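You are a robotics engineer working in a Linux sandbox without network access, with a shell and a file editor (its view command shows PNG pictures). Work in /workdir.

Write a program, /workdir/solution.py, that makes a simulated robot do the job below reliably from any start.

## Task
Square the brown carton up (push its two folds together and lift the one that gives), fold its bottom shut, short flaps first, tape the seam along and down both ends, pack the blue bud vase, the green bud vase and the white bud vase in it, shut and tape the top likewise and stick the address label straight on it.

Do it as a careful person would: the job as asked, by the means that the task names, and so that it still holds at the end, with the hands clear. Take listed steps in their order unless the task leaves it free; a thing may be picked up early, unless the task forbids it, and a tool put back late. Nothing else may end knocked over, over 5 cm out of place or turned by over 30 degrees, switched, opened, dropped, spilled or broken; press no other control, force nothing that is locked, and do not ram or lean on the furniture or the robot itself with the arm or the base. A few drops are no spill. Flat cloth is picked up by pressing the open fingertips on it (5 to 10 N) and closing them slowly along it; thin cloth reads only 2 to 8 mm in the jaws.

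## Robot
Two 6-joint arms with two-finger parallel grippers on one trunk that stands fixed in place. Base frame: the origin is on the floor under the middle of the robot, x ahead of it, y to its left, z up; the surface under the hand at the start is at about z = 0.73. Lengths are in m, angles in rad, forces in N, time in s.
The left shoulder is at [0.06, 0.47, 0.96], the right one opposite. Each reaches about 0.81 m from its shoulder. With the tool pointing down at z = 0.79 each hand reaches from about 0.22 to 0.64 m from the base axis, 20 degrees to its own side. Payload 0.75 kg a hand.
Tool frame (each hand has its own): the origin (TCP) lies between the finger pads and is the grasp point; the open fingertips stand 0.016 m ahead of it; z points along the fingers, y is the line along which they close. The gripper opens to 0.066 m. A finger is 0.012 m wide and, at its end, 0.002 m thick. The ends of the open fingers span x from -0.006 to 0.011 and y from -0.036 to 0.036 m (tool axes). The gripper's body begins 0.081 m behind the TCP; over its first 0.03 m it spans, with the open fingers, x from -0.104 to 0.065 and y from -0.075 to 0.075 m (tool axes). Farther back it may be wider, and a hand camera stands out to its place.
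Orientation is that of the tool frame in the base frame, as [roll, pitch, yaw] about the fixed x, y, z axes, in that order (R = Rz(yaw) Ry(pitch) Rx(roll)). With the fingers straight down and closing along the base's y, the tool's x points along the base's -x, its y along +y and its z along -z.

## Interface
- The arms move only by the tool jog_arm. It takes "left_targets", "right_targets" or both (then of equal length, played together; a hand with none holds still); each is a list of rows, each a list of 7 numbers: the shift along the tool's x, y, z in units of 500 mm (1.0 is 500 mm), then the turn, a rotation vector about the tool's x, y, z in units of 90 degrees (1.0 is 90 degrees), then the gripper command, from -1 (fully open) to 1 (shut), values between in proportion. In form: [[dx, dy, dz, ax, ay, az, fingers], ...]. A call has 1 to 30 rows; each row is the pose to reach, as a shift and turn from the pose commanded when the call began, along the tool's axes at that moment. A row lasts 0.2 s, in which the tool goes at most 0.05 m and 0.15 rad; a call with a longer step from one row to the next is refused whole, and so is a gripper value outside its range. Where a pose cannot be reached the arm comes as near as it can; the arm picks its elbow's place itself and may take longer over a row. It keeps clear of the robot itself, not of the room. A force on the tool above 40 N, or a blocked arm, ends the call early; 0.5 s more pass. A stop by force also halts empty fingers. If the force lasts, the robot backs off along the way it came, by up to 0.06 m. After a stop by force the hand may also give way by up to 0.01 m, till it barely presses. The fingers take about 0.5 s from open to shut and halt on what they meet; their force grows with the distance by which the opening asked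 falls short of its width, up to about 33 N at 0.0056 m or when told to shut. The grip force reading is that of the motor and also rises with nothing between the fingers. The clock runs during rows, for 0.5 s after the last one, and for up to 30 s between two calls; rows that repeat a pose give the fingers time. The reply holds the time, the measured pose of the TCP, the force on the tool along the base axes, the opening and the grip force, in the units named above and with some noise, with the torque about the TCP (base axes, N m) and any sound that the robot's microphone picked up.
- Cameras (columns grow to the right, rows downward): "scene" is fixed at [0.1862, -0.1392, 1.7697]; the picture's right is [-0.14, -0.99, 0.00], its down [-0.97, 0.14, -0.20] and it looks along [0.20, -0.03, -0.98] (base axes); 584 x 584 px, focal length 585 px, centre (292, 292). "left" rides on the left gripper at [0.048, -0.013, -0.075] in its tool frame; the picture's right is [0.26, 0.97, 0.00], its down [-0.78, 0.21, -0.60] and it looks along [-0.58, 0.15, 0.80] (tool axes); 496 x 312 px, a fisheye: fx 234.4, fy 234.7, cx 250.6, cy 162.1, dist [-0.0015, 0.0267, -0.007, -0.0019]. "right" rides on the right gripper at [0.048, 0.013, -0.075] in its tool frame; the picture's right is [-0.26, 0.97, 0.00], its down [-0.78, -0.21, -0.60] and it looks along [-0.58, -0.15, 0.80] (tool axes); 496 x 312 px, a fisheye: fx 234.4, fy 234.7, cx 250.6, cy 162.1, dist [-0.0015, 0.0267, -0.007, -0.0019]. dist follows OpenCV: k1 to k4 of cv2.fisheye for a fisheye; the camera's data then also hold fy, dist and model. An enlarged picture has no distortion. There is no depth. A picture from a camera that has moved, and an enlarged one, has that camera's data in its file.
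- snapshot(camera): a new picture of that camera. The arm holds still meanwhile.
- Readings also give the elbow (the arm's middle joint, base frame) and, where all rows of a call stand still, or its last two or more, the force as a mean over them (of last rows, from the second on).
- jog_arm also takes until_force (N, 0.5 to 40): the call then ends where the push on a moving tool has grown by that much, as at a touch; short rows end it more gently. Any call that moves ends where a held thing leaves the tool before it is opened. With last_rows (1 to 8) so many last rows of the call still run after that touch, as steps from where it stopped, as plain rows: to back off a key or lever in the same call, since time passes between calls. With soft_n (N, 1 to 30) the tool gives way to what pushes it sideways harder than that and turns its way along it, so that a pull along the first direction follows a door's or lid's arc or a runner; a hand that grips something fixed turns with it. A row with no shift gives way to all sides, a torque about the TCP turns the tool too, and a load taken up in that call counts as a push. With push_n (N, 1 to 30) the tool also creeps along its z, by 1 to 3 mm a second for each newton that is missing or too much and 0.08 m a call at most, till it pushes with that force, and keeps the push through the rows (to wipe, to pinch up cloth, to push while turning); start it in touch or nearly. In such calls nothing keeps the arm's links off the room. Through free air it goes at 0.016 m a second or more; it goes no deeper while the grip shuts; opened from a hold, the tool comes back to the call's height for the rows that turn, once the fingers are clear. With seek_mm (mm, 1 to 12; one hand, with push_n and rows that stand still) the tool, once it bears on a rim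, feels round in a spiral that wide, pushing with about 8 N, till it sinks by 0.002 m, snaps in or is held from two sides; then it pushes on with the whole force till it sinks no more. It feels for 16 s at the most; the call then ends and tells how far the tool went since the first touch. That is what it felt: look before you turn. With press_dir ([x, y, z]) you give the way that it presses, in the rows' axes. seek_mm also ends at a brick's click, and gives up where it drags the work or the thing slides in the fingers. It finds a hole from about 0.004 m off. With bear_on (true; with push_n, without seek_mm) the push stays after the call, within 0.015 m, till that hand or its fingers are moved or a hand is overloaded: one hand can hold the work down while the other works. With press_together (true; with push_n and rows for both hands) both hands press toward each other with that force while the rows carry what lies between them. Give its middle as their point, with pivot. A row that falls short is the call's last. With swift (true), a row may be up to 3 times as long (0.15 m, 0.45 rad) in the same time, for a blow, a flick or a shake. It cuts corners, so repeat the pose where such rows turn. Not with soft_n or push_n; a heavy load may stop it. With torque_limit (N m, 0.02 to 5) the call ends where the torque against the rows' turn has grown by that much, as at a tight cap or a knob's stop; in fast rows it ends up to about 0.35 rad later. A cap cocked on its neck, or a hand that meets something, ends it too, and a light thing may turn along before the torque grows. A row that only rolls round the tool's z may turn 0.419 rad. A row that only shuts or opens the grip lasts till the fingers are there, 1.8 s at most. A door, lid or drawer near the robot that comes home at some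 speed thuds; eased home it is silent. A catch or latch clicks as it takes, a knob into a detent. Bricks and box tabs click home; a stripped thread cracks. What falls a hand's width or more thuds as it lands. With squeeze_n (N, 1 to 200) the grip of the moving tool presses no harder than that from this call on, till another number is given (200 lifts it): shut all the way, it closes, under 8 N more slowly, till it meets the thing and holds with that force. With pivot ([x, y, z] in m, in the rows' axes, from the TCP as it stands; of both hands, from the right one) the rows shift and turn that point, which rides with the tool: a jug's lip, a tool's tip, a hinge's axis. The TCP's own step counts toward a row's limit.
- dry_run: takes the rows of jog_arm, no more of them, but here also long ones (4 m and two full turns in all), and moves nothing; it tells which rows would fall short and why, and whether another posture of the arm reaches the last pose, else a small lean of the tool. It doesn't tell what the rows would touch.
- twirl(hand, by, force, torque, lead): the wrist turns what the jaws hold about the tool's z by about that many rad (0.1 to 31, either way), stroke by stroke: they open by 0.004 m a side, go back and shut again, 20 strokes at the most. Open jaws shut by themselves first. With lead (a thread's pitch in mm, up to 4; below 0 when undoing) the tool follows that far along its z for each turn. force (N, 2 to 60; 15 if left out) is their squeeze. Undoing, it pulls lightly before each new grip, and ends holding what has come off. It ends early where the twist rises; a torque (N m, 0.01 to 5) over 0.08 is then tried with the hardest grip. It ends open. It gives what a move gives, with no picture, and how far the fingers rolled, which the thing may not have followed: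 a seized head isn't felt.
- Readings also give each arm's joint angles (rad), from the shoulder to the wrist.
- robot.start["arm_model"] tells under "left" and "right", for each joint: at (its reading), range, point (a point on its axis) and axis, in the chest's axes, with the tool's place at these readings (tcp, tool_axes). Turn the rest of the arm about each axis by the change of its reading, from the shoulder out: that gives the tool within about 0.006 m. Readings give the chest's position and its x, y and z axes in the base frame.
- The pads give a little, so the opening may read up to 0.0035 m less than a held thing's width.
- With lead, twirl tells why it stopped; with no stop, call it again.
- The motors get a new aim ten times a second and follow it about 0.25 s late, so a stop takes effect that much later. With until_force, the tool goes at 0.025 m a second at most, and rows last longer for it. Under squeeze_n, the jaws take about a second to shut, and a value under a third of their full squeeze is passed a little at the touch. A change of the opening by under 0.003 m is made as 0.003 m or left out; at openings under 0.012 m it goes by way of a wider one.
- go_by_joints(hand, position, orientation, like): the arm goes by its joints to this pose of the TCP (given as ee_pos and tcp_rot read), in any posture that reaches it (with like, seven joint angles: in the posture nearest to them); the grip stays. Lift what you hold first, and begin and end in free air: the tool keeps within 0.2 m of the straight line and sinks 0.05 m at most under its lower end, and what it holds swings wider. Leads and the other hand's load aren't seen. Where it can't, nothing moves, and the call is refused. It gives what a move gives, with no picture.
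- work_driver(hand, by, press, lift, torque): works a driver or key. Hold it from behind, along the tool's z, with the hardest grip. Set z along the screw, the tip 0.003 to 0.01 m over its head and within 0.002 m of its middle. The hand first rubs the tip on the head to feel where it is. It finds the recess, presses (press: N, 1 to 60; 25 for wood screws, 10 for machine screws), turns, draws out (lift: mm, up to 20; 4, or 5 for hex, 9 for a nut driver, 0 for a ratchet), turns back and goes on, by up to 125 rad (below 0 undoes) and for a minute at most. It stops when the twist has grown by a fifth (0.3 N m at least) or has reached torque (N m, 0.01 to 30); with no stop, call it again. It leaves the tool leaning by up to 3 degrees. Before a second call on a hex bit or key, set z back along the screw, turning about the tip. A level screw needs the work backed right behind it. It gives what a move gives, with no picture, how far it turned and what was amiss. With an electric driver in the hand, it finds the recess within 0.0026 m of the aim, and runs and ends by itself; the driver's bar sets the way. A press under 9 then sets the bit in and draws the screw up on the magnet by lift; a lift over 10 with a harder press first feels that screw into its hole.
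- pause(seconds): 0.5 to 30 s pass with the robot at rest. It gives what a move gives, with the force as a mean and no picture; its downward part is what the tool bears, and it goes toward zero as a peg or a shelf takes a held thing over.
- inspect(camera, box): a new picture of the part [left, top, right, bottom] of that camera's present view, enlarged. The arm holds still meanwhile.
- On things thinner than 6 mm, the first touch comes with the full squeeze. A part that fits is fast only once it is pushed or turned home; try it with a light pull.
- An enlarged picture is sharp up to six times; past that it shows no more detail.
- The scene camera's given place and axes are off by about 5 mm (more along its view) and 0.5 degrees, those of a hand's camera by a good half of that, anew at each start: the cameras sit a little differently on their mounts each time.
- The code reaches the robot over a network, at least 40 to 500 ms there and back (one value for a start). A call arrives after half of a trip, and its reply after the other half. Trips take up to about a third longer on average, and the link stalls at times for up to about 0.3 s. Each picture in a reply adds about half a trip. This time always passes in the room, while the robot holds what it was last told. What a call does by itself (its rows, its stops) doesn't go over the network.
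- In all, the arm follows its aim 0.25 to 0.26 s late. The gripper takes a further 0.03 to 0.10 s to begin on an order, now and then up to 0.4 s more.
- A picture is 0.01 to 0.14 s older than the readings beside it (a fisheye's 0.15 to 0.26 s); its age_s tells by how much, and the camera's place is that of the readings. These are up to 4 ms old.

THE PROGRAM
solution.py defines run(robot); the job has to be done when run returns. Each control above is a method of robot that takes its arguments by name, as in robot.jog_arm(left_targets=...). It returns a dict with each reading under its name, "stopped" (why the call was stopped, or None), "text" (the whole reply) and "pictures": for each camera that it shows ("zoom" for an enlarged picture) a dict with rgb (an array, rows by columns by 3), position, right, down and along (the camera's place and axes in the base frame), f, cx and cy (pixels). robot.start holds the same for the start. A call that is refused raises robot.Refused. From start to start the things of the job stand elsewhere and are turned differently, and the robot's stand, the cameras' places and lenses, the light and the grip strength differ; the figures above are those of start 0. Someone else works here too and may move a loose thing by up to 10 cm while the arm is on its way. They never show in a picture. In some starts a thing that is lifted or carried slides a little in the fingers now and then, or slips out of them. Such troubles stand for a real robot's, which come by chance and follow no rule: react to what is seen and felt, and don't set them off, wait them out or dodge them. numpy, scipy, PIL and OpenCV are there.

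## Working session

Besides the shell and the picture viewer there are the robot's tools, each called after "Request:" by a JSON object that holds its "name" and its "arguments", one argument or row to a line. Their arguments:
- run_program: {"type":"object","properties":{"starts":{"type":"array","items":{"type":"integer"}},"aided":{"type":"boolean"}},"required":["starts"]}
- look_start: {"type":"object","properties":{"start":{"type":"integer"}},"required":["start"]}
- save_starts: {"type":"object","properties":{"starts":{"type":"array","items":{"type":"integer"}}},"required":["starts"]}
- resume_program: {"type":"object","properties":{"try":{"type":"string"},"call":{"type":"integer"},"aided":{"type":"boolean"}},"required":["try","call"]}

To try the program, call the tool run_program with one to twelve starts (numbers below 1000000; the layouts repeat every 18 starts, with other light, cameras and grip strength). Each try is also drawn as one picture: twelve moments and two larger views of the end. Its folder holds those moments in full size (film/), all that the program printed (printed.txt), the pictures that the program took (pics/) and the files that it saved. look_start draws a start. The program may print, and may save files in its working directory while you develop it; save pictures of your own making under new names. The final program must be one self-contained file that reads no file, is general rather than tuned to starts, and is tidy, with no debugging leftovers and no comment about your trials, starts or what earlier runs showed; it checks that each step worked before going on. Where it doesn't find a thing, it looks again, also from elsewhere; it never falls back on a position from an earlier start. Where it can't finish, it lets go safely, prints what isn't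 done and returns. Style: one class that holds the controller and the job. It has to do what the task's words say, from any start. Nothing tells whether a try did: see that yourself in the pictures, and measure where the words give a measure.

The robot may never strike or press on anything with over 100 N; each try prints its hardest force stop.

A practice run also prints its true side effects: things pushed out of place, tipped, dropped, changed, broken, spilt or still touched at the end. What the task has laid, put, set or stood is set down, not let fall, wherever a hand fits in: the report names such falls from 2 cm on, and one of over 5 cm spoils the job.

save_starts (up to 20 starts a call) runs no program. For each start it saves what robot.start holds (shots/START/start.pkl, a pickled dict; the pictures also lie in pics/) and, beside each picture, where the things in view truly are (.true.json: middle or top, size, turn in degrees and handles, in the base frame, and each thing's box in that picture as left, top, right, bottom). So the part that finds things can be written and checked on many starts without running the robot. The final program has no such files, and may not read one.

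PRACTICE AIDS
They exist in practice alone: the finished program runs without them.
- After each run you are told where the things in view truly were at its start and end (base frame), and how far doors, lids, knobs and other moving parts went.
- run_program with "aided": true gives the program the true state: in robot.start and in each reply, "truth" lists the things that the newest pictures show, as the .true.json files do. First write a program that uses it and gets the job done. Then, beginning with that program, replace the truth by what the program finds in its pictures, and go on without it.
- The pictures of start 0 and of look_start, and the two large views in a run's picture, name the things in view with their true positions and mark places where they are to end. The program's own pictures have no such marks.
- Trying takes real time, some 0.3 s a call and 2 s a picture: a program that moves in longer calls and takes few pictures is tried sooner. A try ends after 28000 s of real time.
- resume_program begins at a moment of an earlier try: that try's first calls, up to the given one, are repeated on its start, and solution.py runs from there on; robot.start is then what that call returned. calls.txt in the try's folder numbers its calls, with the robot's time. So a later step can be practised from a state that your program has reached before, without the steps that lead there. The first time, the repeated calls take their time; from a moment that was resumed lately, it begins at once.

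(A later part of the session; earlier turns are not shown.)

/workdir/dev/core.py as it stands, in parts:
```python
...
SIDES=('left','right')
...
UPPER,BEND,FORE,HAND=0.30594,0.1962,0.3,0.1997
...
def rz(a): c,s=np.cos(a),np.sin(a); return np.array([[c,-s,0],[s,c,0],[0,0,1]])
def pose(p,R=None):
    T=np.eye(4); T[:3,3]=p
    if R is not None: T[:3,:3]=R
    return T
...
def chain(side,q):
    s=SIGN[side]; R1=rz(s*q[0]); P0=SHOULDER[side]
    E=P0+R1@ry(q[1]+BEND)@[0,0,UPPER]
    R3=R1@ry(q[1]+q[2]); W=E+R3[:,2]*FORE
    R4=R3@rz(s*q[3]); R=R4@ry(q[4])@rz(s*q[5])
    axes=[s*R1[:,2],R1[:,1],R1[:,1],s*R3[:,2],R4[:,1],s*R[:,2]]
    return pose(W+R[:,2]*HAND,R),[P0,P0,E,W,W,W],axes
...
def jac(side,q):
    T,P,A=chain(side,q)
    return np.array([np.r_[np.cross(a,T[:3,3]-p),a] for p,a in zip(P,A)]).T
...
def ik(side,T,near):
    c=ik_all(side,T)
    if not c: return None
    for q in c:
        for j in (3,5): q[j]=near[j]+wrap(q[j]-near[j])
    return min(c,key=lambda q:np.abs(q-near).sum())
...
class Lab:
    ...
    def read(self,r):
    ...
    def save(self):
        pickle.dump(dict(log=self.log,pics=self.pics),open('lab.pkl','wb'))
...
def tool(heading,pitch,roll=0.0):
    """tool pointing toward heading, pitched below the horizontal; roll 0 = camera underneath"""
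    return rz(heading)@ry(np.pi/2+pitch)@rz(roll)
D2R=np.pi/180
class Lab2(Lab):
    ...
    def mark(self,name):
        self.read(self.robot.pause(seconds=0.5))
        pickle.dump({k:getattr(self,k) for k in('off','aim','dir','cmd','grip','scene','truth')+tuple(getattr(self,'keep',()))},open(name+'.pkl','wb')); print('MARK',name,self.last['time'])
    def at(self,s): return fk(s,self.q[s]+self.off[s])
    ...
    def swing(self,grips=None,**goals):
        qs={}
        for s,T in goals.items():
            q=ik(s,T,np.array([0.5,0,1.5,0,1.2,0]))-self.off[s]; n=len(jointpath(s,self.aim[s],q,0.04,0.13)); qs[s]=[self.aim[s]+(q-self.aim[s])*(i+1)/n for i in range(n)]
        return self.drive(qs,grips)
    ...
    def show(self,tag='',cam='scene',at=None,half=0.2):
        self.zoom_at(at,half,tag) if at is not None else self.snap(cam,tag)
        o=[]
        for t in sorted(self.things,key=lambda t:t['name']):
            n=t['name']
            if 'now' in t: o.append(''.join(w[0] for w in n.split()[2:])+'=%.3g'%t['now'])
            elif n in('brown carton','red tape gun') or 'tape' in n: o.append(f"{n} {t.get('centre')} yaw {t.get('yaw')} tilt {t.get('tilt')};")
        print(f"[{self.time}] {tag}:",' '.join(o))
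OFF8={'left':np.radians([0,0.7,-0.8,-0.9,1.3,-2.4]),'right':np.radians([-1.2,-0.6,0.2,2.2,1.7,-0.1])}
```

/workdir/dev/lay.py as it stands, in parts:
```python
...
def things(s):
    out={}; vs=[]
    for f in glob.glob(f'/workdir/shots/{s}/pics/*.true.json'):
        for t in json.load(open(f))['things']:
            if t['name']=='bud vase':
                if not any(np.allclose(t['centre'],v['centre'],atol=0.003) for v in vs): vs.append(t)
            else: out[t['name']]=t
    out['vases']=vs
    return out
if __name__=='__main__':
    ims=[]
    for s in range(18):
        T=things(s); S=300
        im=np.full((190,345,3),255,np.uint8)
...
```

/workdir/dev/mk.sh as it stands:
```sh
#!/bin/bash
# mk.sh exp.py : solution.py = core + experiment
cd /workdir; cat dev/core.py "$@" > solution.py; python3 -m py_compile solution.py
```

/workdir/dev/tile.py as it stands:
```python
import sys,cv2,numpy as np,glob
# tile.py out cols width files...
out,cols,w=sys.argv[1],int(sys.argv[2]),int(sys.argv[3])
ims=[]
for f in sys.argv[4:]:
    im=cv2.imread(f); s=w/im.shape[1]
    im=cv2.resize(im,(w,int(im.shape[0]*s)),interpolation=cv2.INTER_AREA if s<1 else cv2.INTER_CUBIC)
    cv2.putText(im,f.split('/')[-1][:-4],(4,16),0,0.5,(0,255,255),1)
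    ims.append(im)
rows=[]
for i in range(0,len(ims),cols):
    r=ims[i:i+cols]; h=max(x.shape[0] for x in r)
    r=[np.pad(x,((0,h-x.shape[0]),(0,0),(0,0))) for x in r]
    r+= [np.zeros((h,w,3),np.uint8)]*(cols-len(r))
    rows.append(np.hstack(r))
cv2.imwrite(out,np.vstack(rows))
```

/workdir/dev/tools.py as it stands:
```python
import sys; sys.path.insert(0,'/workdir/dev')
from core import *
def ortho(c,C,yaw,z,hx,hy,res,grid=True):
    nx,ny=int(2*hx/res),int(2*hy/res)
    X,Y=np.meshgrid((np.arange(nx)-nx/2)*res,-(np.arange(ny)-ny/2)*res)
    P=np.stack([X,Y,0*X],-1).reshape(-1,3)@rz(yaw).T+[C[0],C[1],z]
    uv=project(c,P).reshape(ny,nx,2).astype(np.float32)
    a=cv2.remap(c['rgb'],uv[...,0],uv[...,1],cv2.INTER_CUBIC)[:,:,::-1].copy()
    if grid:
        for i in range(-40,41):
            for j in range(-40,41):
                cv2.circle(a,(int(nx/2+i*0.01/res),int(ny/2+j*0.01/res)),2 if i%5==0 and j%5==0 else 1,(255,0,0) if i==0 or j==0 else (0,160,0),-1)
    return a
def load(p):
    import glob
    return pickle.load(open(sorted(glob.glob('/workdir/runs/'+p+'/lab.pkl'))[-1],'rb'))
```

View /workdir/view/a.png

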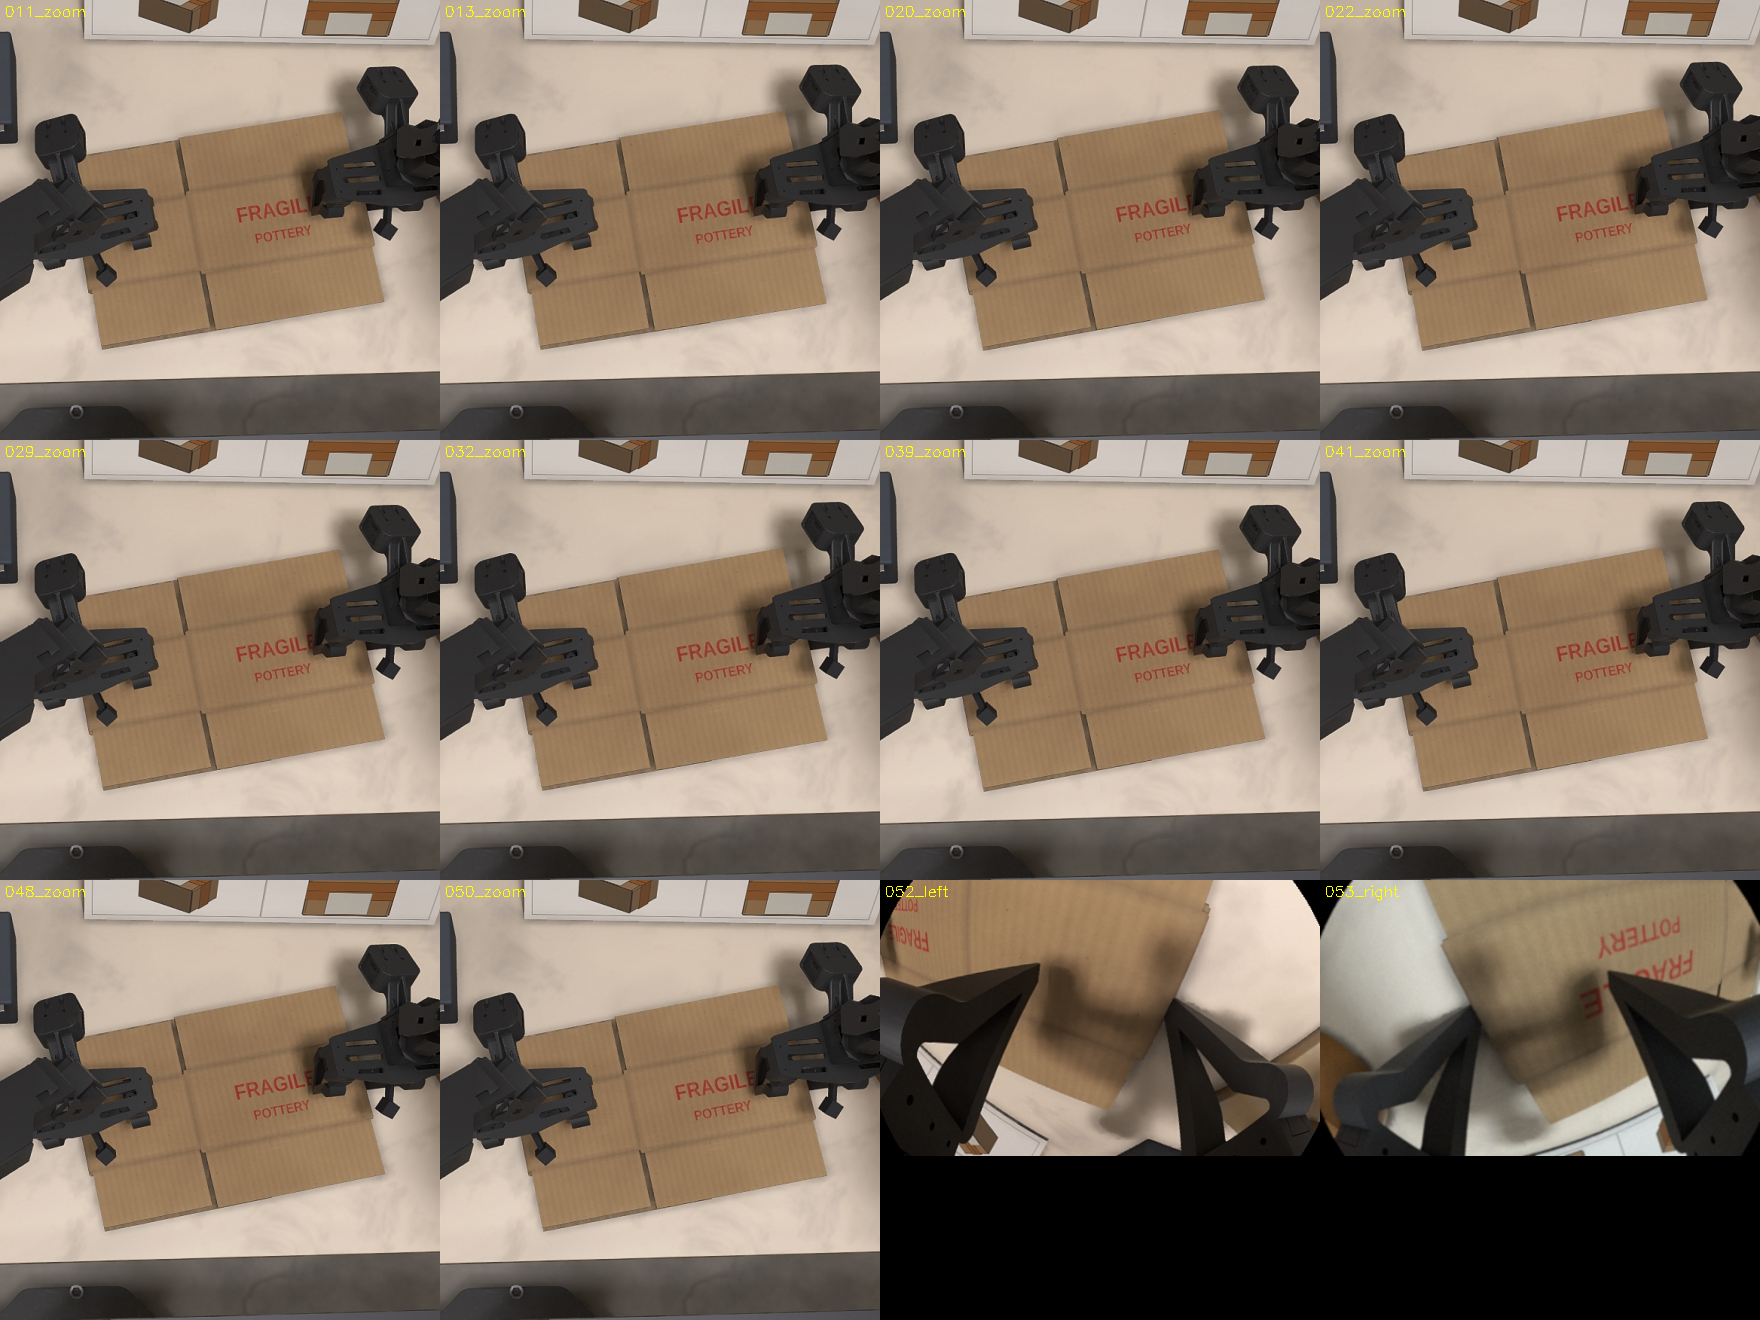

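```bash
cd /workdir && python3 - <<'EOF'
import re
s=open('dev/lay.py').read()
s=s.replace("    out['vases']=vs\n","""    out['vases']=vs
    if 'brown carton' not in out:
        w=out['brown carton left wall']; ax=np.array(w['axis']); yaw=np.degrees(np.arctan2(ax[0],-ax[1])); 
        b=out['brown carton back wall']; d=np.array(b['pivot'])-w['pivot']; yaw=np.degrees(np.arctan2(d[1],d[0]))
        out['brown carton']=dict(centre=list(np.round(np.array(b['pivot'])-rz(np.radians(yaw))@[0.2294,0,0],3)),yaw=round(yaw))
""")
open('dev/lay.py','w').write(s)
EOF
python3 dev/lay.py
```

```text
0 carton [0.414, -0.231] -92.0 A dist to Lsh 0.699 nearest vase to A 0.094 3 ['address label', 'label feeder', 'vase board', 'vases']
1 carton [np.float64(0.467), np.float64(-0.209)] -123 A dist to Lsh 0.753 nearest vase to A 0.274 3 ['address label', 'label feeder', 'vase board', 'vases']
2 carton [0.481, -0.206] -89.0 A dist to Lsh 0.712 nearest vase to A 0.141 3 ['address label', 'label feeder', 'vase board', 'vases']
3 carton [np.float64(0.487), np.float64(-0.258)] -109 A dist to Lsh 0.783 nearest vase to A 0.162 3 ['address label', 'red tape gun', 'vase board', 'vases']
4 carton [0.471, -0.28] -113.0 A dist to Lsh 0.797 nearest vase to A 0.157 3 ['address label', 'label feeder', 'vase board', 'vases']
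5 carton [0.393, -0.125] -96.0 A dist to Lsh 0.603 nearest vase to A 0.160 3 ['address label', 'label feeder', 'vase board', 'vases']
6 carton [np.float64(0.494), np.float64(-0.195)] -99 A dist to Lsh 0.723 nearest vase to A 0.198 3 ['address label', 'label feeder', 'red tape gun', 'vase board', 'vases']
7 carton [np.float64(0.394), np.float64(-0.246)] -107 A dist to Lsh 0.719 nearest vase to A 0.140 3 ['address label', 'leaflet', 'red tape gun', 'vase board', 'vases']
8 carton [0.401, -0.127] -82.0 A dist to Lsh 0.596 nearest vase to A 0.158 3 ['address label', 'label feeder', 'vase board', 'vases']
9 carton [0.46, -0.075] -104.0 A dist to Lsh 0.617 nearest vase to A 0.173 3 ['address label', 'label feeder', 'vase board', 'vases']
10 carton [0.365, -0.179] -77.0 A dist to Lsh 0.620 nearest vase to A 0.194 3 ['address label', 'label feeder', 'vase board', 'vases']
11 carton [0.388, -0.334] -63.0 A dist to Lsh 0.769 nearest vase to A 0.258 3 ['address label', 'label feeder', 'vase board', 'vases']
12 carton [0.361, -0.284] -46.0 A dist to Lsh 0.720 nearest vase to A 0.207 3 ['address label', 'label feeder', 'vase board', 'vases']
13 carton [0.443, -0.182] -98.0 A dist to Lsh 0.681 nearest vase to A 0.150 3 ['address label', 'label feeder', 'vase board', 'vases']
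14 carton [np.float64(0.482), np.float64(-0.207)] -85 A dist to Lsh 0.710 nearest vase to A 0.153 3 ['address label', 'label feeder', 'vase board', 'vases']
15 carton [0.435, -0.218] -91.0 A dist to Lsh 0.698 nearest vase to A 0.193 3 ['address label', 'label feeder', 'vase board', 'vases']
16 carton [0.457, -0.114] -125.0 A dist to Lsh 0.677 nearest vase to A 0.196 3 ['address label', 'label feeder', 'vase board', 'vases']
17 carton [np.float64(0.48), np.float64(-0.243)] -77 A dist to Lsh 0.733 nearest vase to A 0.255 3 ['address label', 'label feeder', 'vase board', 'vases']
```

View /workdir/view/a.png

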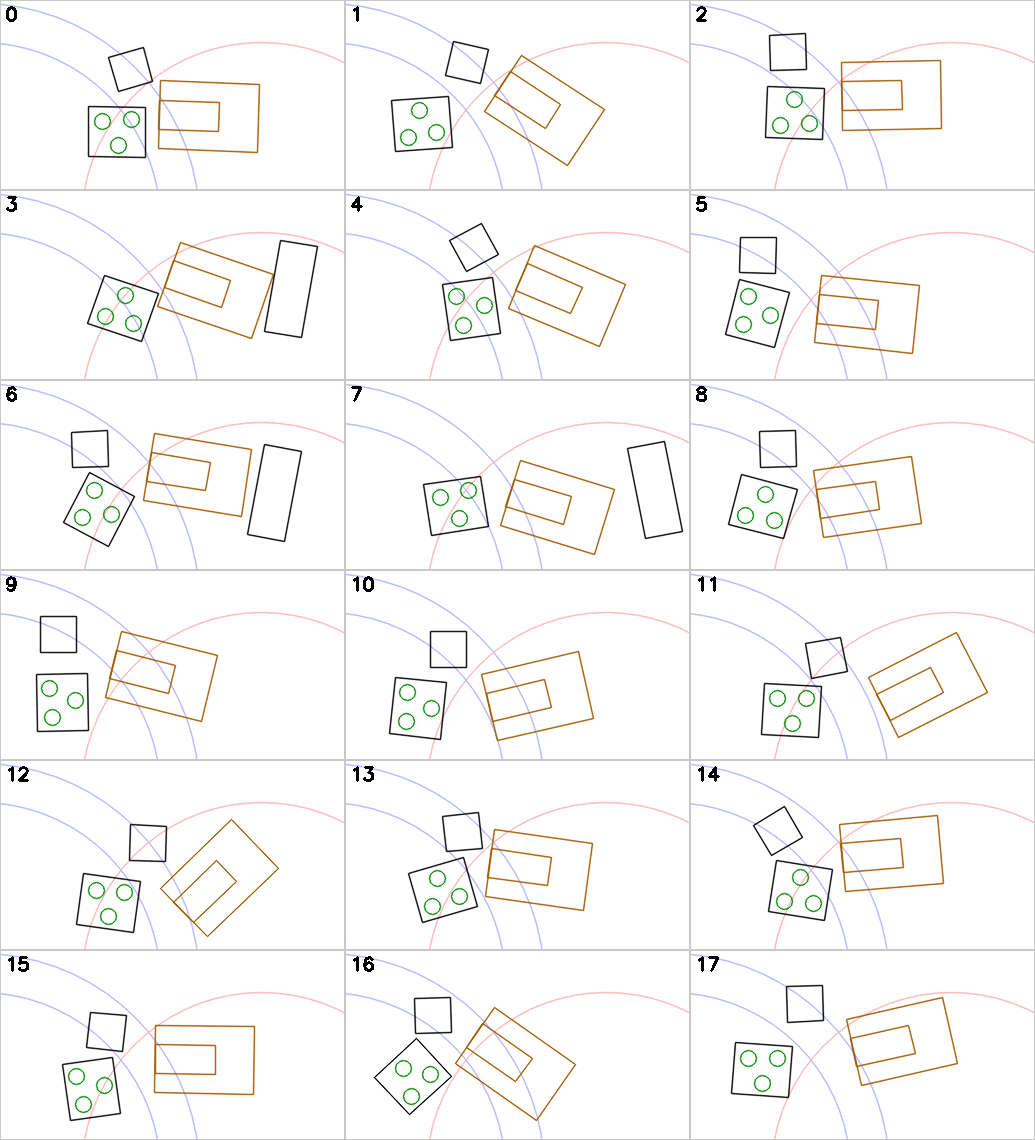

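```bash
cd /workdir && for d in runs/00[2-6]*; do echo $d; ls $d/pics | grep png | tr '\n' ' '; echo; done; cat dev/e2.py | head -40
```

```text
runs/002_start1
000_left.png 000_right.png 000_scene.png 
runs/003_start9
000_left.png 000_right.png 000_scene.png 001_zoom.png 002_zoom.png 003_zoom.png 004_zoom.png 005_zoom.png 006_zoom.png 007_zoom.png 008_zoom.png 
runs/004_start12
000_left.png 000_right.png 000_scene.png 002_scene.png 
runs/005_start12
000_left.png 000_right.png 000_scene.png 002_scene.png 003_zoom.png 004_zoom.png 005_zoom.png 009_right.png 011_right.png 014_right.png 017_right.png 019_right.png 023_right.png 026_right.png 
runs/006_start26
000_left.png 000_right.png 000_scene.png 003_scene.png 004_zoom.png 007_left.png 009_left.png 012_left.png 014_left.png 017_left.png 019_left.png 022_left.png 024_left.png 027_left.png 029_left.png 032_left.png 034_left.png 037_left.png 039_left.png 042_left.png 044_left.png 047_left.png 049_left.png 052_left.png 054_left.png 057_left.png 059_left.png 063_right.png 066_right.png 068_right.png 071_right.png 073_right.png 076_right.png 078_right.png 081_right.png 083_right.png 085_right.png 088_right.png 090_right.png 093_right.png 095_right.png 097_right.png 100_right.png 102_right.png 104_right.png 107_right.png 109_right.png 111_right.png 114_right.png 
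runs/006_start8
000_left.png 000_right.png 000_scene.png 003_scene.png 004_zoom.png 006_left.png 009_left.png 011_left.png 014_left.png 016_left.png 019_left.png 021_left.png 023_left.png 026_left.png 028_left.png 031_left.png 033_left.png 035_left.png 038_left.png 040_left.png 042_left.png 045_left.png 047_left.png 049_left.png 052_left.png 054_left.png 057_left.png 061_right.png 064_right.png 066_right.png 069_right.png 071_right.png 074_right.png 076_right.png 078_right.png 081_right.png 083_right.png 086_right.png 088_right.png 090_right.png 093_right.png 095_right.png 097_right.png 100_right.png 102_right.png 104_right.png 107_right.png 109_right.png 111_right.png 
def run(robot):
    L=Lab(robot); L.scene=robot.start['pictures']['scene']
    home={'left':pose([0.3,0.42,1.0],down()),'right':pose([0.3,-0.48,1.0],down())}
    for s in SIDES:
        L.read(robot.go_by_joints(hand=s,position=list(home[s][:3,3]),orientation=[np.pi,0,np.pi])); L.cmd[s]=home[s]; L.note('joints')
    L.snap('scene'); c=L.truth['brown carton']; a=np.radians(c['yaw'])
    C=np.array(c['centre'])+rz(a)@[0.065,0,0]
    L.zoom_at(C,0.22)
    rng=np.random.default_rng(1)
    for s in SIDES:
        for i in range(22):
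            while True:
                R=rz(rng.uniform(-1.3,1.3)-SIGN[s]*-0.6)@ry(-rng.uniform(-0.5,0.9))@rx(rng.normal()*0.45)@DOWN
                view=R@unit([-0.2+rng.normal()*0.15,rng.normal()*0.15,0.9])
                T=pose(C-view*rng.uniform(0.25,0.4)-R@[0.048,0,-0.075],R)
                q=ok(s,T,L.q[s],0.15)
                if q is None or q[4]<0.3 or lowest(T)<0.86 or T[0,3]<0.25 or T[0,3]>0.48 or view[2]>-0.6: continue
                P=jointpath(s,ik(s,L.cmd[s],L.q[s]),q)
                if min(lowest(X) for X in P)>0.85 and max(X[0,3] for X in P)<0.5 and min(X[0,3] for X in P)>0.24: break
            L.play({s:P+[P[-1]]}); L.snap(s)
        L.play({s:jointpath(s,ik(s,L.cmd[s],L.q[s]),ik(s,home[s],np.array([0,0,1.5,0,1.5,0])))})
    L.save()
```

```bash
cd /workdir && d=runs/005_start12/pics; python3 dev/tile.py view/a.png 3 496 $d/003_zoom.png $d/004_zoom.png $d/005_zoom.png $d/011_right.png $d/014_right.png $d/017_right.png $d/019_right.png $d/023_right.png $d/026_right.png
```

```text
(no output)
```

View /workdir/view/a.png

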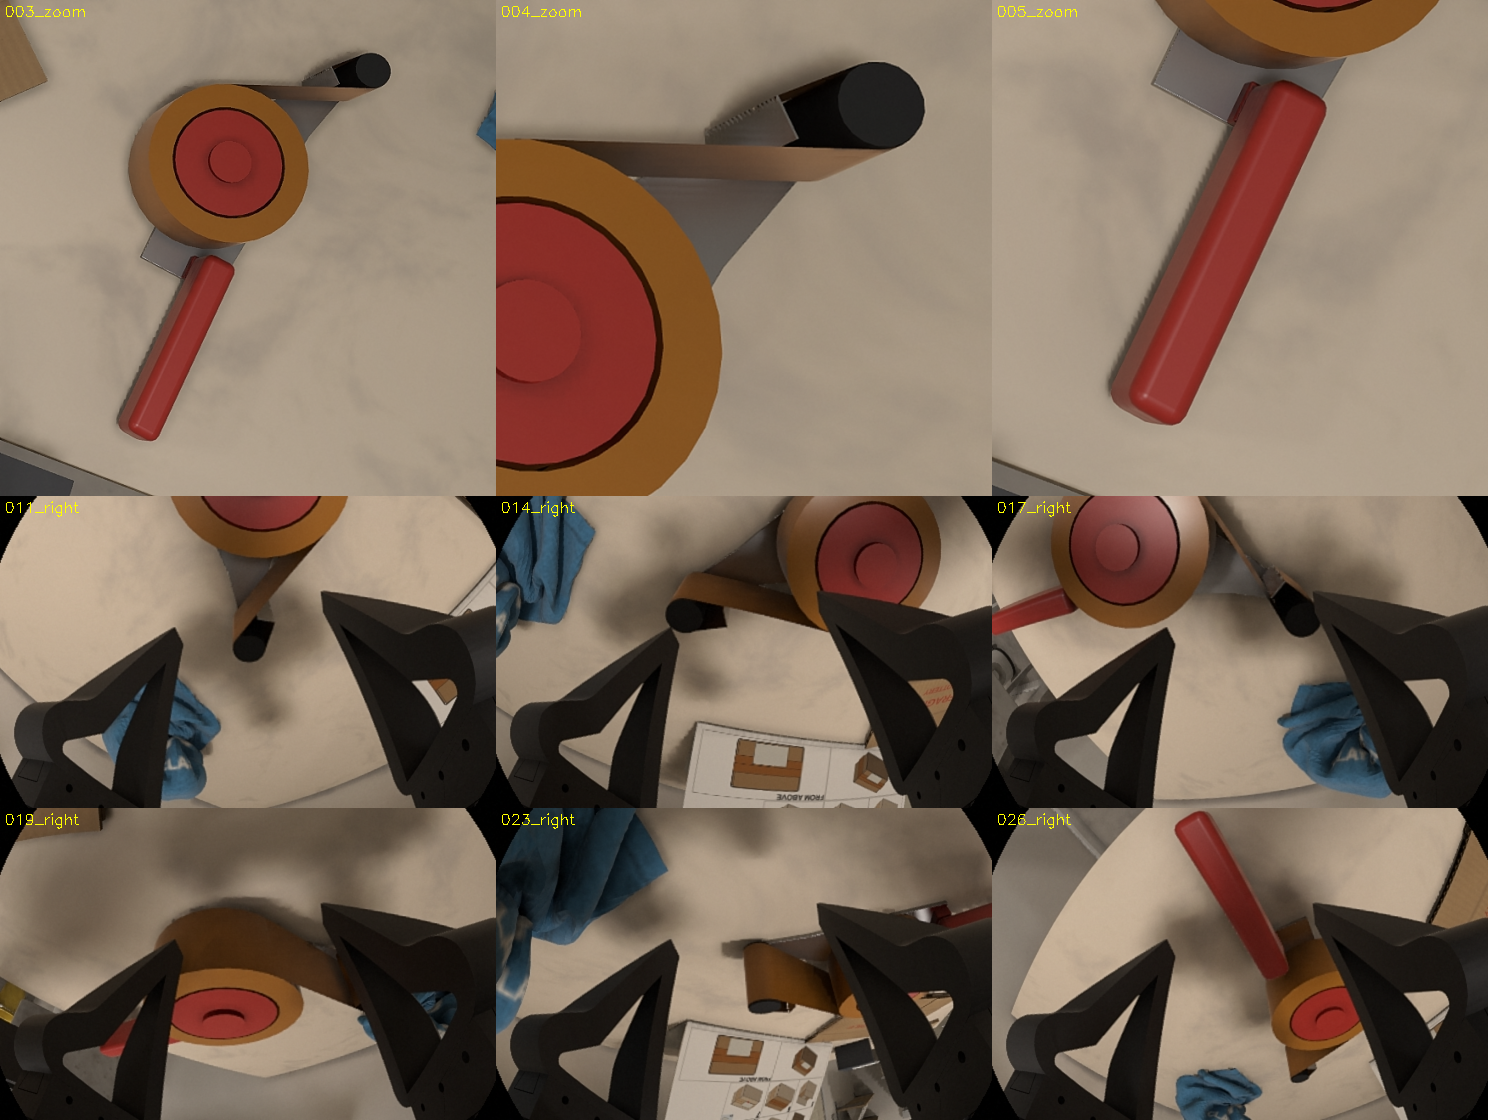

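```bash
cd /workdir
cat dev/e4.py | head -30
cat > dev/e7.py <<'EOF'
def run(robot):
    L=Lab2(robot,OFF8)
    try: go(L)
    finally: L.save()
def go(L):
    a=-81.8*D2R; O=np.array([0.401,-0.127,0.73]); R=rz(a)
    W=lambda u,v,w: O+R@[u,v,w]
    def tip(P,Rt): return pose(P-Rt@[0.002,0,0.016],Rt)
    RL=tool(a,60*D2R,-np.pi/2); RR=tool(a+np.pi,76*D2R,np.pi/2)
    l=lambda u,h,v=0: tip(W(u,v,h),RL); r=lambda u,h,v=0: tip(W(u,v,h),RR)
    def H(s):
        T=L.at(s); return np.round(R.T@(T[:3,3]+T[:3,:3]@[0.002,0,0.016]-O)*1000,1)
    def rep(t): print(t,H('left'),H('right'),np.round(L.F['left'][:3]),np.round(L.F['right'][:3]))
    L.swing(left=l(-0.115,0.12),right=r(0.245,0.12),grips=dict(left=1,right=1))
    L.go(left=l(-0.115,0.02),right=r(0.245,0.02)); rep('above')
    L.go(left=l(-0.112,-0.008),right=r(0.242,-0.008),step=0.005); rep('table')
    zl,zr=H('left')[2]/1000,H('right')[2]/1000
    L.mark('down')
    L.go(left=l(-0.101,zl-0.001),right=r(0.242,zr+0.005),step=0.005); rep('up')
    L.go(right=r(0.226,zr+0.005),step=0.004); rep('touch'); L.show(cam='right')
    L.go(right=r(0.215,zr+0.018),step=0.004); rep('lift'); L.show(cam='right')
    for t in (12,20,30,45,60,75):
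        t*=D2R
        L.go(right=r(0.1+0.13*np.cos(t)-0.010*np.cos(t),zr+0.13*np.sin(t)-0.012*np.sin(t)),step=0.006); rep(t/D2R); L.show(at=W(0.05,0,0.05),half=0.25)
    L.mark('open')
    L.go(right=r(0.23,zr+0.12),step=0.01); rep('free'); L.show(at=W(0.05,0,0.05),half=0.25)
    L.read(L.robot.pause(seconds=5)); L.show(at=W(0.05,0,0.05),half=0.25)
EOF
dev/mk.sh dev/e7.py
```

```text
def run(robot):
    L=Lab2(robot,OFF8,'/workdir/runs/008_start8/touch.pkl')
    try: go(L)
    finally: L.save()
def go(L):
    a=-81.8*D2R; O=np.array([0.401,-0.127,0.73]); R=rz(a)
    W=lambda u,v,w: O+R@[u,v,w]
    def tip(P,Rt,y=0): return pose(P-Rt@[0.002,y,0.016],Rt)
    RL=tool(a+0.45,60*D2R); RR=tool(a+np.pi,72*D2R,0)
    L.zoom('right',[100,60,400,250]);L.zoom('left',[100,20,400,210])
    for d in (0.01,0.02,0.03,0.04,0.05,0.06):
        r=L.go(left=tip(W(-0.101+d*0.3,-d*0.25,0.002),RL),right=tip(W(0.222-d,-d*0.3,0.004),RR),step=0.004); L.err('left'); L.err('right')
        L.show(f'push{d}',at=W(0.06,0,0.03),half=0.25)
        if r['stopped']: break
    L.zoom('right',[100,60,400,250]);L.zoom('left',[100,20,400,210])
```

Request:
{"name": "run_program", "arguments": {
  "starts": [8],
  "aided": true
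}}

```text
start 8: the program ran to its end; ended at 30 s after 26 calls; force stops 1, the hardest at 40 N; side effects: none; picture: runs/013_start8/film.png
truly, at the start (base frame, m): brown carton middle [0.401, -0.127, 0.732], turned -82.0 degrees; bud vase middle [0.348, 0.215, 0.777], turned 75.0 degrees; brown carton inside top [0.359, -0.133, 0.798], turned -82.0 degrees; bud vase middle [0.331, 0.12, 0.777], turned 75.0 degrees; bud vase middle [0.42, 0.15, 0.777], turned 75.0 degrees; address label middle [0.538, 0.106, 0.805], turned -89.0 degrees; brown carton left wall middle [0.396, -0.092, 0.738], turned to 2.0 degrees (shut 90.0, open 0.0); brown carton front bottom flap middle [0.321, -0.138, 0.732], turned to 0.0 degrees (shut 90.0, open 0.0); brown carton left bottom flap middle [0.319, -0.103, 0.738], turned to 0.0 degrees (shut 90.0, open 0.0); brown carton back wall middle [0.42, -0.255, 0.74], turned to 178.0 degrees (shut 90.0, open 0.0); brown carton back bottom flap middle [0.339, -0.267, 0.74], turned to 0.0 degrees (shut 90.0, open 0.0); brown carton left top flap middle [0.473, -0.081, 0.738], turned to 0.0 degrees (shut 90.0, open 0.0); brown carton front top flap middle [0.482, -0.115, 0.732], turned to 0.0 degrees (shut 90.0, open 0.0); vase board middle [0.377, 0.157, 0.736], turned -105.0 degrees; brown carton back top flap middle [0.5, -0.244, 0.74], turned to 0.0 degrees (shut 90.0, open 0.0); label feeder middle [0.57, 0.106, 0.767], turned -89.0 degrees
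truly, at the end (base frame, m): brown carton middle [0.4, -0.12, 0.732], turned -82.0 degrees; bud vase middle [0.348, 0.215, 0.777], turned 75.0 degrees; brown carton inside top [0.358, -0.126, 0.798], turned -82.0 degrees; bud vase middle [0.331, 0.12, 0.777], turned 75.0 degrees; bud vase middle [0.42, 0.15, 0.777], turned 75.0 degrees; address label middle [0.538, 0.106, 0.805], turned -89.0 degrees; brown carton left wall middle [0.395, -0.086, 0.738], turned to 2.0 degrees (shut 90.0, open 0.0); brown carton left top flap middle [0.471, -0.074, 0.738], turned to 0.0 degrees (shut 90.0, open 0.0); brown carton left bottom flap middle [0.318, -0.097, 0.738], turned to 0.0 degrees (shut 90.0, open 0.0); brown carton front top flap middle [0.48, -0.108, 0.732], turned to 0.0 degrees (shut 90.0, open 0.0); brown carton front bottom flap middle [0.32, -0.132, 0.732], turned to 0.0 degrees (shut 90.0, open 0.0); brown carton back wall middle [0.419, -0.249, 0.74], turned to 178.0 degrees (shut 90.0, open 0.0); brown carton right bottom flap middle [0.347, -0.295, 0.734], turned to -0.0 degrees (shut 90.0, open 0.0); red tape gun middle [0.424, -0.506, 0.759], turned 9.0 degrees; vase board middle [0.377, 0.157, 0.736], turned -105.0 degrees; brown carton back top flap middle [0.499, -0.237, 0.74], turned to 0.0 degrees (shut 90.0, open 0.0)
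truly, parts that move: brown carton left wall turns from 90 (shut) to 0 (open) degrees: 2 at the start, 2 to 2 on the way, 2 at the end; brown carton front bottom flap turns from 90 (shut) to 0 (open) degrees: 0 at the start, 0 to 0 on the way, 0 at the end; brown carton left bottom flap turns from 90 (shut) to 0 (open) degrees: 0 at the start, 0 to 0 on the way, 0 at the end; brown carton back wall turns from 90 (shut) to 0 (open) degrees: 178 at the start, 178 to 178 on the way, 178 at the end; brown carton back bottom flap turns from 90 (shut) to 0 (open) degrees: 0 at the start, 0 to 0 on the way, 0 at the end; brown carton left top flap turns from 90 (shut) to 0 (open) degrees: 0 at the start, 0 to 0 on the way, 0 at the end; brown carton front top flap turns from 90 (shut) to 0 (open) degrees: 0 at the start, 0 to 0 on the way, 0 at the end; brown carton back top flap turns from 90 (shut) to 0 (open) degrees: 0 at the start, 0 to 0 on the way, 0 at the end
6   5.   13.1] [-9. 11.  4.] [ 0. -0. -6.]
[9.1] : brown carton [0.4, -0.122, 0.732] yaw -82.0 tilt 0; bbf=0 btf=0 bw=178 fbf=0 ftf=0 lbf=0 ltf=0 lw=2 rbf=-0 rw=2
   >> ['stops so far: 1, the hardest at 40 N']
lift [-94.4   5.   13.4] [216.6   5.5  25.9] [-8. 10.  4.] [ 1. -1. -9.]
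[10.8] : brown carton [0.4, -0.12, 0.732] yaw -82.0 tilt 0; bbf=0 btf=0 bw=178 fbf=0 ftf=0 lbf=0 ltf=0 lw=2 rbf=-0 red tape gun [0.424, -0.506, 0.759] yaw 9.0 tilt 0;
   >> ['stops so far: 1, the hardest at 40 N']
12.0 [-94.4   5.   13.4] [219.9   5.   32. ] [-8. 10.  3.] [-1.  0. -9.]
[11.8] : brown carton [0.4, -0.12, 0.732] yaw -82.0 tilt 0; bbf=0 btf=0 bw=178 fbf=0 ftf=0 lbf=0 ltf=0 lw=2 rbf=-0 red tape gun [0.424, -0.506, 0.759] yaw 9.0 tilt 0;
   >> ['stops so far: 1, the hardest at 40 N']
20.0 [-93.2   4.2  14.1] [215.1   5.8  49.2] [-6.  8.  4.] [ 2.  1. -9.]
[13.1] : brown carton [0.4, -0.12, 0.732] yaw -82.0 tilt 0; bbf=0 btf=0 bw=178 fbf=0 ftf=0 lbf=0 ltf=0 lw=2 rbf=-0 red tape gun [0.424, -0.506, 0.759] yaw 9.0 tilt 0;
   >> ['stops so far: 1, the hardest at 40 N']
29.999999999999996 [-93.2   4.2  14.1] [205.8   2.6  66.8] [-6.  8.  4.] [-2. -0. -8.]
[14.6] : brown carton [0.4, -0.12, 0.732] yaw -82.0 tilt 0; bbf=0 btf=0 bw=178 fbf=0 ftf=0 lbf=0 ltf=0 lw=2 rbf=-0 red tape gun [0.424, -0.506, 0.759] yaw 9.0 tilt 0;
   >> ['stops so far: 1, the hardest at 40 N']
45.0 [-92.8   4.5  14.1] [187.2   2.1  91.6] [-6.  7.  2.] [-3. -1. -9.]
[16.5] : brown carton [0.4, -0.12, 0.732] yaw -82.0 tilt 0; bbf=0 btf=0 bw=178 fbf=0 ftf=0 lbf=0 ltf=0 lw=2 rbf=-0
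   >> ['stops so far: 1, the hardest at 40 N']
59.99999999999999 [-93.    4.1  14. ] [163.2   3.1 110.2] [-5.  6.  3.] [-1. -2. -8.]
[18.4] : brown carton [0.4, -0.12, 0.732] yaw -82.0 tilt 0; bbf=0 btf=0 bw=178 fbf=0 ftf=0 lbf=0 ltf=0 lw=2 rbf=-0
   >> ['stops so far: 1, the hardest at 40 N']
75.0 [-93.    4.1  14. ] [133.5   2.6 120.8] [-4.  5.  2.] [-1. -1. -8.]
[20.3] : brown carton [0.4, -0.12, 0.732] yaw -82.0 tilt 0; bbf=0 btf=0 bw=178 fbf=0 ftf=0 lbf=0 ltf=0 lw=2 rbf=-0
MARK open 21.5
   >> ['stops so far: 1, the hardest at 40 N']
free [-92.7   4.3  13.5] [231.8   2.9 127.6] [-2.  3.  3.] [14.  4. -6.]
[24.1] : brown carton [0.4, -0.12, 0.732] yaw -82.0 tilt 0; btf=0 bw=178 fbf=0 ftf=0 lbf=0 ltf=0 lw=2 rbf=-0 red tape gun [0.424, -0.506, 0.759] yaw 9.0 tilt 0;
[29.8] : brown carton [0.4, -0.12, 0.732] yaw -82.0 tilt 0; btf=0 bw=178 fbf=0 ftf=0 lbf=0 ltf=0 lw=2 rbf=-0 red tape gun [0.424, -0.506, 0.759] yaw 9.0 tilt 0;
```

```bash
cd /workdir && head -12 runs/013_start8/printed.txt; python3 dev/tile.py view/a.png 3 400 runs/013_start8/film/0[1-3]*.png
```

```text
above [-116.1   -0.3   18.2] [247.3  -1.2  18.9] [-7.  8.  5.] [ 4. -0.  5.]
   >> ['stops so far: 1, the hardest at 40 N', 'stopped in row 6 (right hand): the force on the tool passed its limit at 40 N (the readings are from after the stop); the commanded pose is now the measured one']
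table [-110.6    1.3   -1.6] [242.6  -3.6   3.8] [-1.  1.  1.] [-3.  0.  1.]
MARK down 6.7
   >> ['stops so far: 1, the hardest at 40 N']
up [-94.6   4.9  13.8] [243.6   4.4  11.7] [-10.  12.   4.] [-4. -0. -8.]
   >> ['stops so far: 1, the hardest at 40 N']
touch [-94.3   5.   14.3] [228.6   5.   13.1] [-9. 11.  4.] [ 0. -0. -6.]
[9.1] : brown carton [0.4, -0.122, 0.732] yaw -82.0 tilt 0; bbf=0 btf=0 bw=178 fbf=0 ftf=0 lbf=0 ltf=0 lw=2 rbf=-0 rw=2
   >> ['stops so far: 1, the hardest at 40 N']
lift [-94.4   5.   13.4] [216.6   5.5  25.9] [-8. 10.  4.] [ 1. -1. -9.]
[10.8] : brown carton [0.4, -0.12, 0.732] yaw -82.0 tilt 0; bbf=0 btf=0 bw=178 fbf=0 ftf=0 lbf=0 ltf=0 lw=2 rbf=-0 red tape gun [0.424, -0.506, 0.759] yaw 9.0 tilt 0;
```

View /workdir/view/a.png

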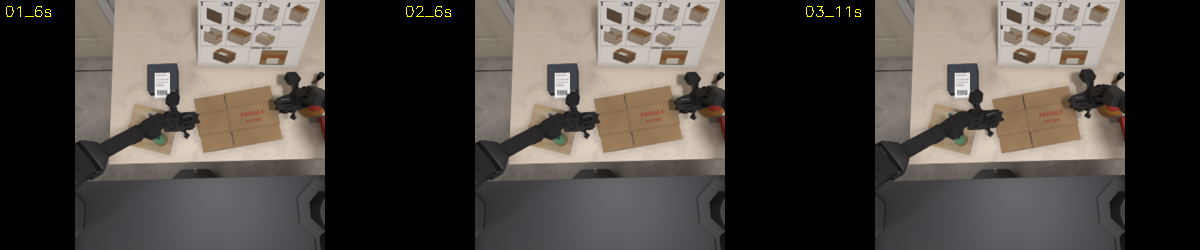

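```bash
cd /workdir && cat dev/an5.py | head -40; cat > dev/an6.py <<'EOF'
import sys; sys.path.insert(0,'/workdir/dev')
from tools import *
def data(run):
    D=load(run); out={s:[] for s in SIDES}
    for e in D['log']:
        r=e['r']
        if r.get('stopped'): break
        for s in SIDES:
            q=np.delete(np.array(r[s+'_joint angles']),2); c=ik(s,e['cmd'][s],q)
            if c is None: continue
            F=np.r_[r[s+'_force'],r[s+'_wrist_torque']]
            if out[s] and np.abs(out[s][-1][1]-c).max()<1e-6: continue
            out[s].append((q,c,F))
    return out
def feats(s,q):
    T,P,A=chain(s,q); g=np.array([0,0,-1.0])
    tq=lambda j,c: np.dot(A[j],np.cross(c,g))
    u,f,h=P[2]-P[1],P[4]-P[2],T[:3,2]*HAND
    x=T[:3,0]*0.1
    return [[ ],[tq(1,u),tq(1,f),tq(1,h)],[tq(2,f),tq(2,h)],[tq(3,h),tq(3,x)],[tq(4,h),tq(4,x)],[tq(5,x)]]
for run in('006_start8','006_start26'):
  d=data(run)
  for s in SIDES:
    print(run,s,len(d[s]))
    for j in range(6):
        X=np.array([[(jac(s,q).T@F)[j]]+feats(s,q)[j]+[1] for q,c,F in d[s][3:]]); y=np.array([(c-q)[j] for q,c,F in d[s][3:]])
        w=np.linalg.lstsq(X,y,rcond=None)[0]; print('  j',j,'Kp %.1f'%(-1/w[0]),w[1:],'res %.4f of %.4f'%((y-X@w).std(),y.std()),'tau sd %.2f'%X[:,0].std())
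EOF
python3 dev/an6.py
```

```text
from tools import *
def feats(s,q):
    T,P,A=chain(s,q); g=np.array([0,0,-1.0])
    tq=lambda j,c: np.dot(A[j],np.cross(c,g))
    return [[tq(j,v) for v in (P[2]-P[1],P[4]-P[2],T[:3,2]*0.2,T[:3,0]*0.2)] for j in range(6)]
for run in ('006_start8','006_start26','005_start12'):
  D=load(run)
  for s in SIDES:
    if run[2]=='5' and s=='left': continue
    X=[];E=[];S=[];prev=None;W=[]
    for l in D['log'][2:]:
        r=l['r']; q=np.delete(r[s+'_joint angles'],2); qc=ik(s,l['cmd'][s],q)
        if prev is not None and np.abs(q-prev).max()>0.05:
            X.append(feats(s,q)); E.append(qc-q); S.append(np.sign(q-prev)*(np.abs(q-prev)>0.03))
        prev=q
    X,E,S=map(np.array,(X,E,S))
    for j in range(6):
        m=S[:,j]!=0; cols={0:[],1:[0,1,2],2:[1,2],3:[2],4:[2],5:[3]}[j]
        A=np.column_stack([S[m,j]]+[X[m,j,c] for c in cols]); k=np.linalg.lstsq(A,E[m,j],rcond=None)[0]
        print(run,s,j,m.sum(),k,'res %.4f'%(E[m,j]-A@k).std(),'mean %.4f'%(E[m,j]-A@k).mean())
006_start8 left 24
  j 0 Kp 2053.7 [0.0002] res 0.0029 of 0.0030 tau sd 1.42
  j 1 Kp -182.3 [-0.0053  0.72    0.0344 -0.2471] res 0.0153 of 0.0196 tau sd 1.28
  j 2 Kp 554.0 [-0.0131  0.0064 -0.0013] res 0.0054 of 0.0098 tau sd 4.46
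  j 3 Kp 388.3 [-0.1027  0.0263 -0.    ] res 0.0043 of 0.0076 tau sd 0.27
  j 4 Kp -2089.6 [-0.0996 -0.0167  0.0042] res 0.0055 of 0.0064 tau sd 3.51
  j 5 Kp -23.6 [-0.0311 -0.0002] res 0.0052 of 0.0058 tau sd 0.06
006_start8 right 25
  j 0 Kp 742.3 [-0.0001] res 0.0034 of 0.0036 tau sd 0.82
  j 1 Kp -734.1 [ 0.007  -0.2759 -0.1645  0.0659] res 0.0159 of 0.0167 tau sd 1.43
  j 2 Kp 411.0 [-0.0564 -0.0453  0.0122] res 0.0059 of 0.0119 tau sd 4.41
  j 3 Kp -646.6 [-0.0905  0.0149 -0.0013] res 0.0050 of 0.0074 tau sd 0.39
  j 4 Kp -820.6 [-0.0929 -0.0438 -0.0026] res 0.0045 of 0.0077 tau sd 2.58
  j 5 Kp -33.4 [0.0225 0.0017] res 0.0065 of 0.0068 tau sd 0.06
006_start26 left 24
  j 0 Kp 2936.6 [0.0003] res 0.0027 of 0.0027 tau sd 1.41
  j 1 Kp -143.7 [-0.0082  0.7071  0.0498 -0.2473] res 0.0148 of 0.0193 tau sd 1.33
  j 2 Kp 900.5 [-0.2274 -0.0294  0.0618] res 0.0074 of 0.0098 tau sd 4.73
  j 3 Kp 321.8 [-0.0975  0.0179 -0.0034] res 0.0033 of 0.0063 tau sd 0.25
  j 4 Kp -4621.0 [-0.0715 -0.0606  0.0017] res 0.0062 of 0.0068 tau sd 3.64
  j 5 Kp -243.3 [-0.1015 -0.0001] res 0.0048 of 0.0053 tau sd 0.05
006_start26 right 25
  j 0 Kp 863.8 [-0.0005] res 0.0039 of 0.0040 tau sd 0.79
  j 1 Kp -1014.4 [-0.0373 -0.3522 -0.2671  0.0916] res 0.0154 of 0.0167 tau sd 1.46
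  j 2 Kp 423.4 [-0.0207  0.0016  0.0017] res 0.0030 of 0.0107 tau sd 4.24
  j 3 Kp -230.9 [-0.1112  0.0083  0.0007] res 0.0047 of 0.0079 tau sd 0.40
  j 4 Kp -976.2 [-0.1409 -0.0304 -0.0021] res 0.0051 of 0.0084 tau sd 2.46
  j 5 Kp -39.9 [0.084  0.0012] res 0.0064 of 0.0070 tau sd 0.05
```

```bash
cd /workdir
sed -i 's/L.go(left=l(-0.112,-0.008),right=r(0.242,-0.008),step=0.005)/L.go(left=l(-0.112,-0.005),right=r(0.242,-0.001),step=0.005)/' dev/e7.py && dev/mk.sh dev/e7.py
```

```text
(no output)
```

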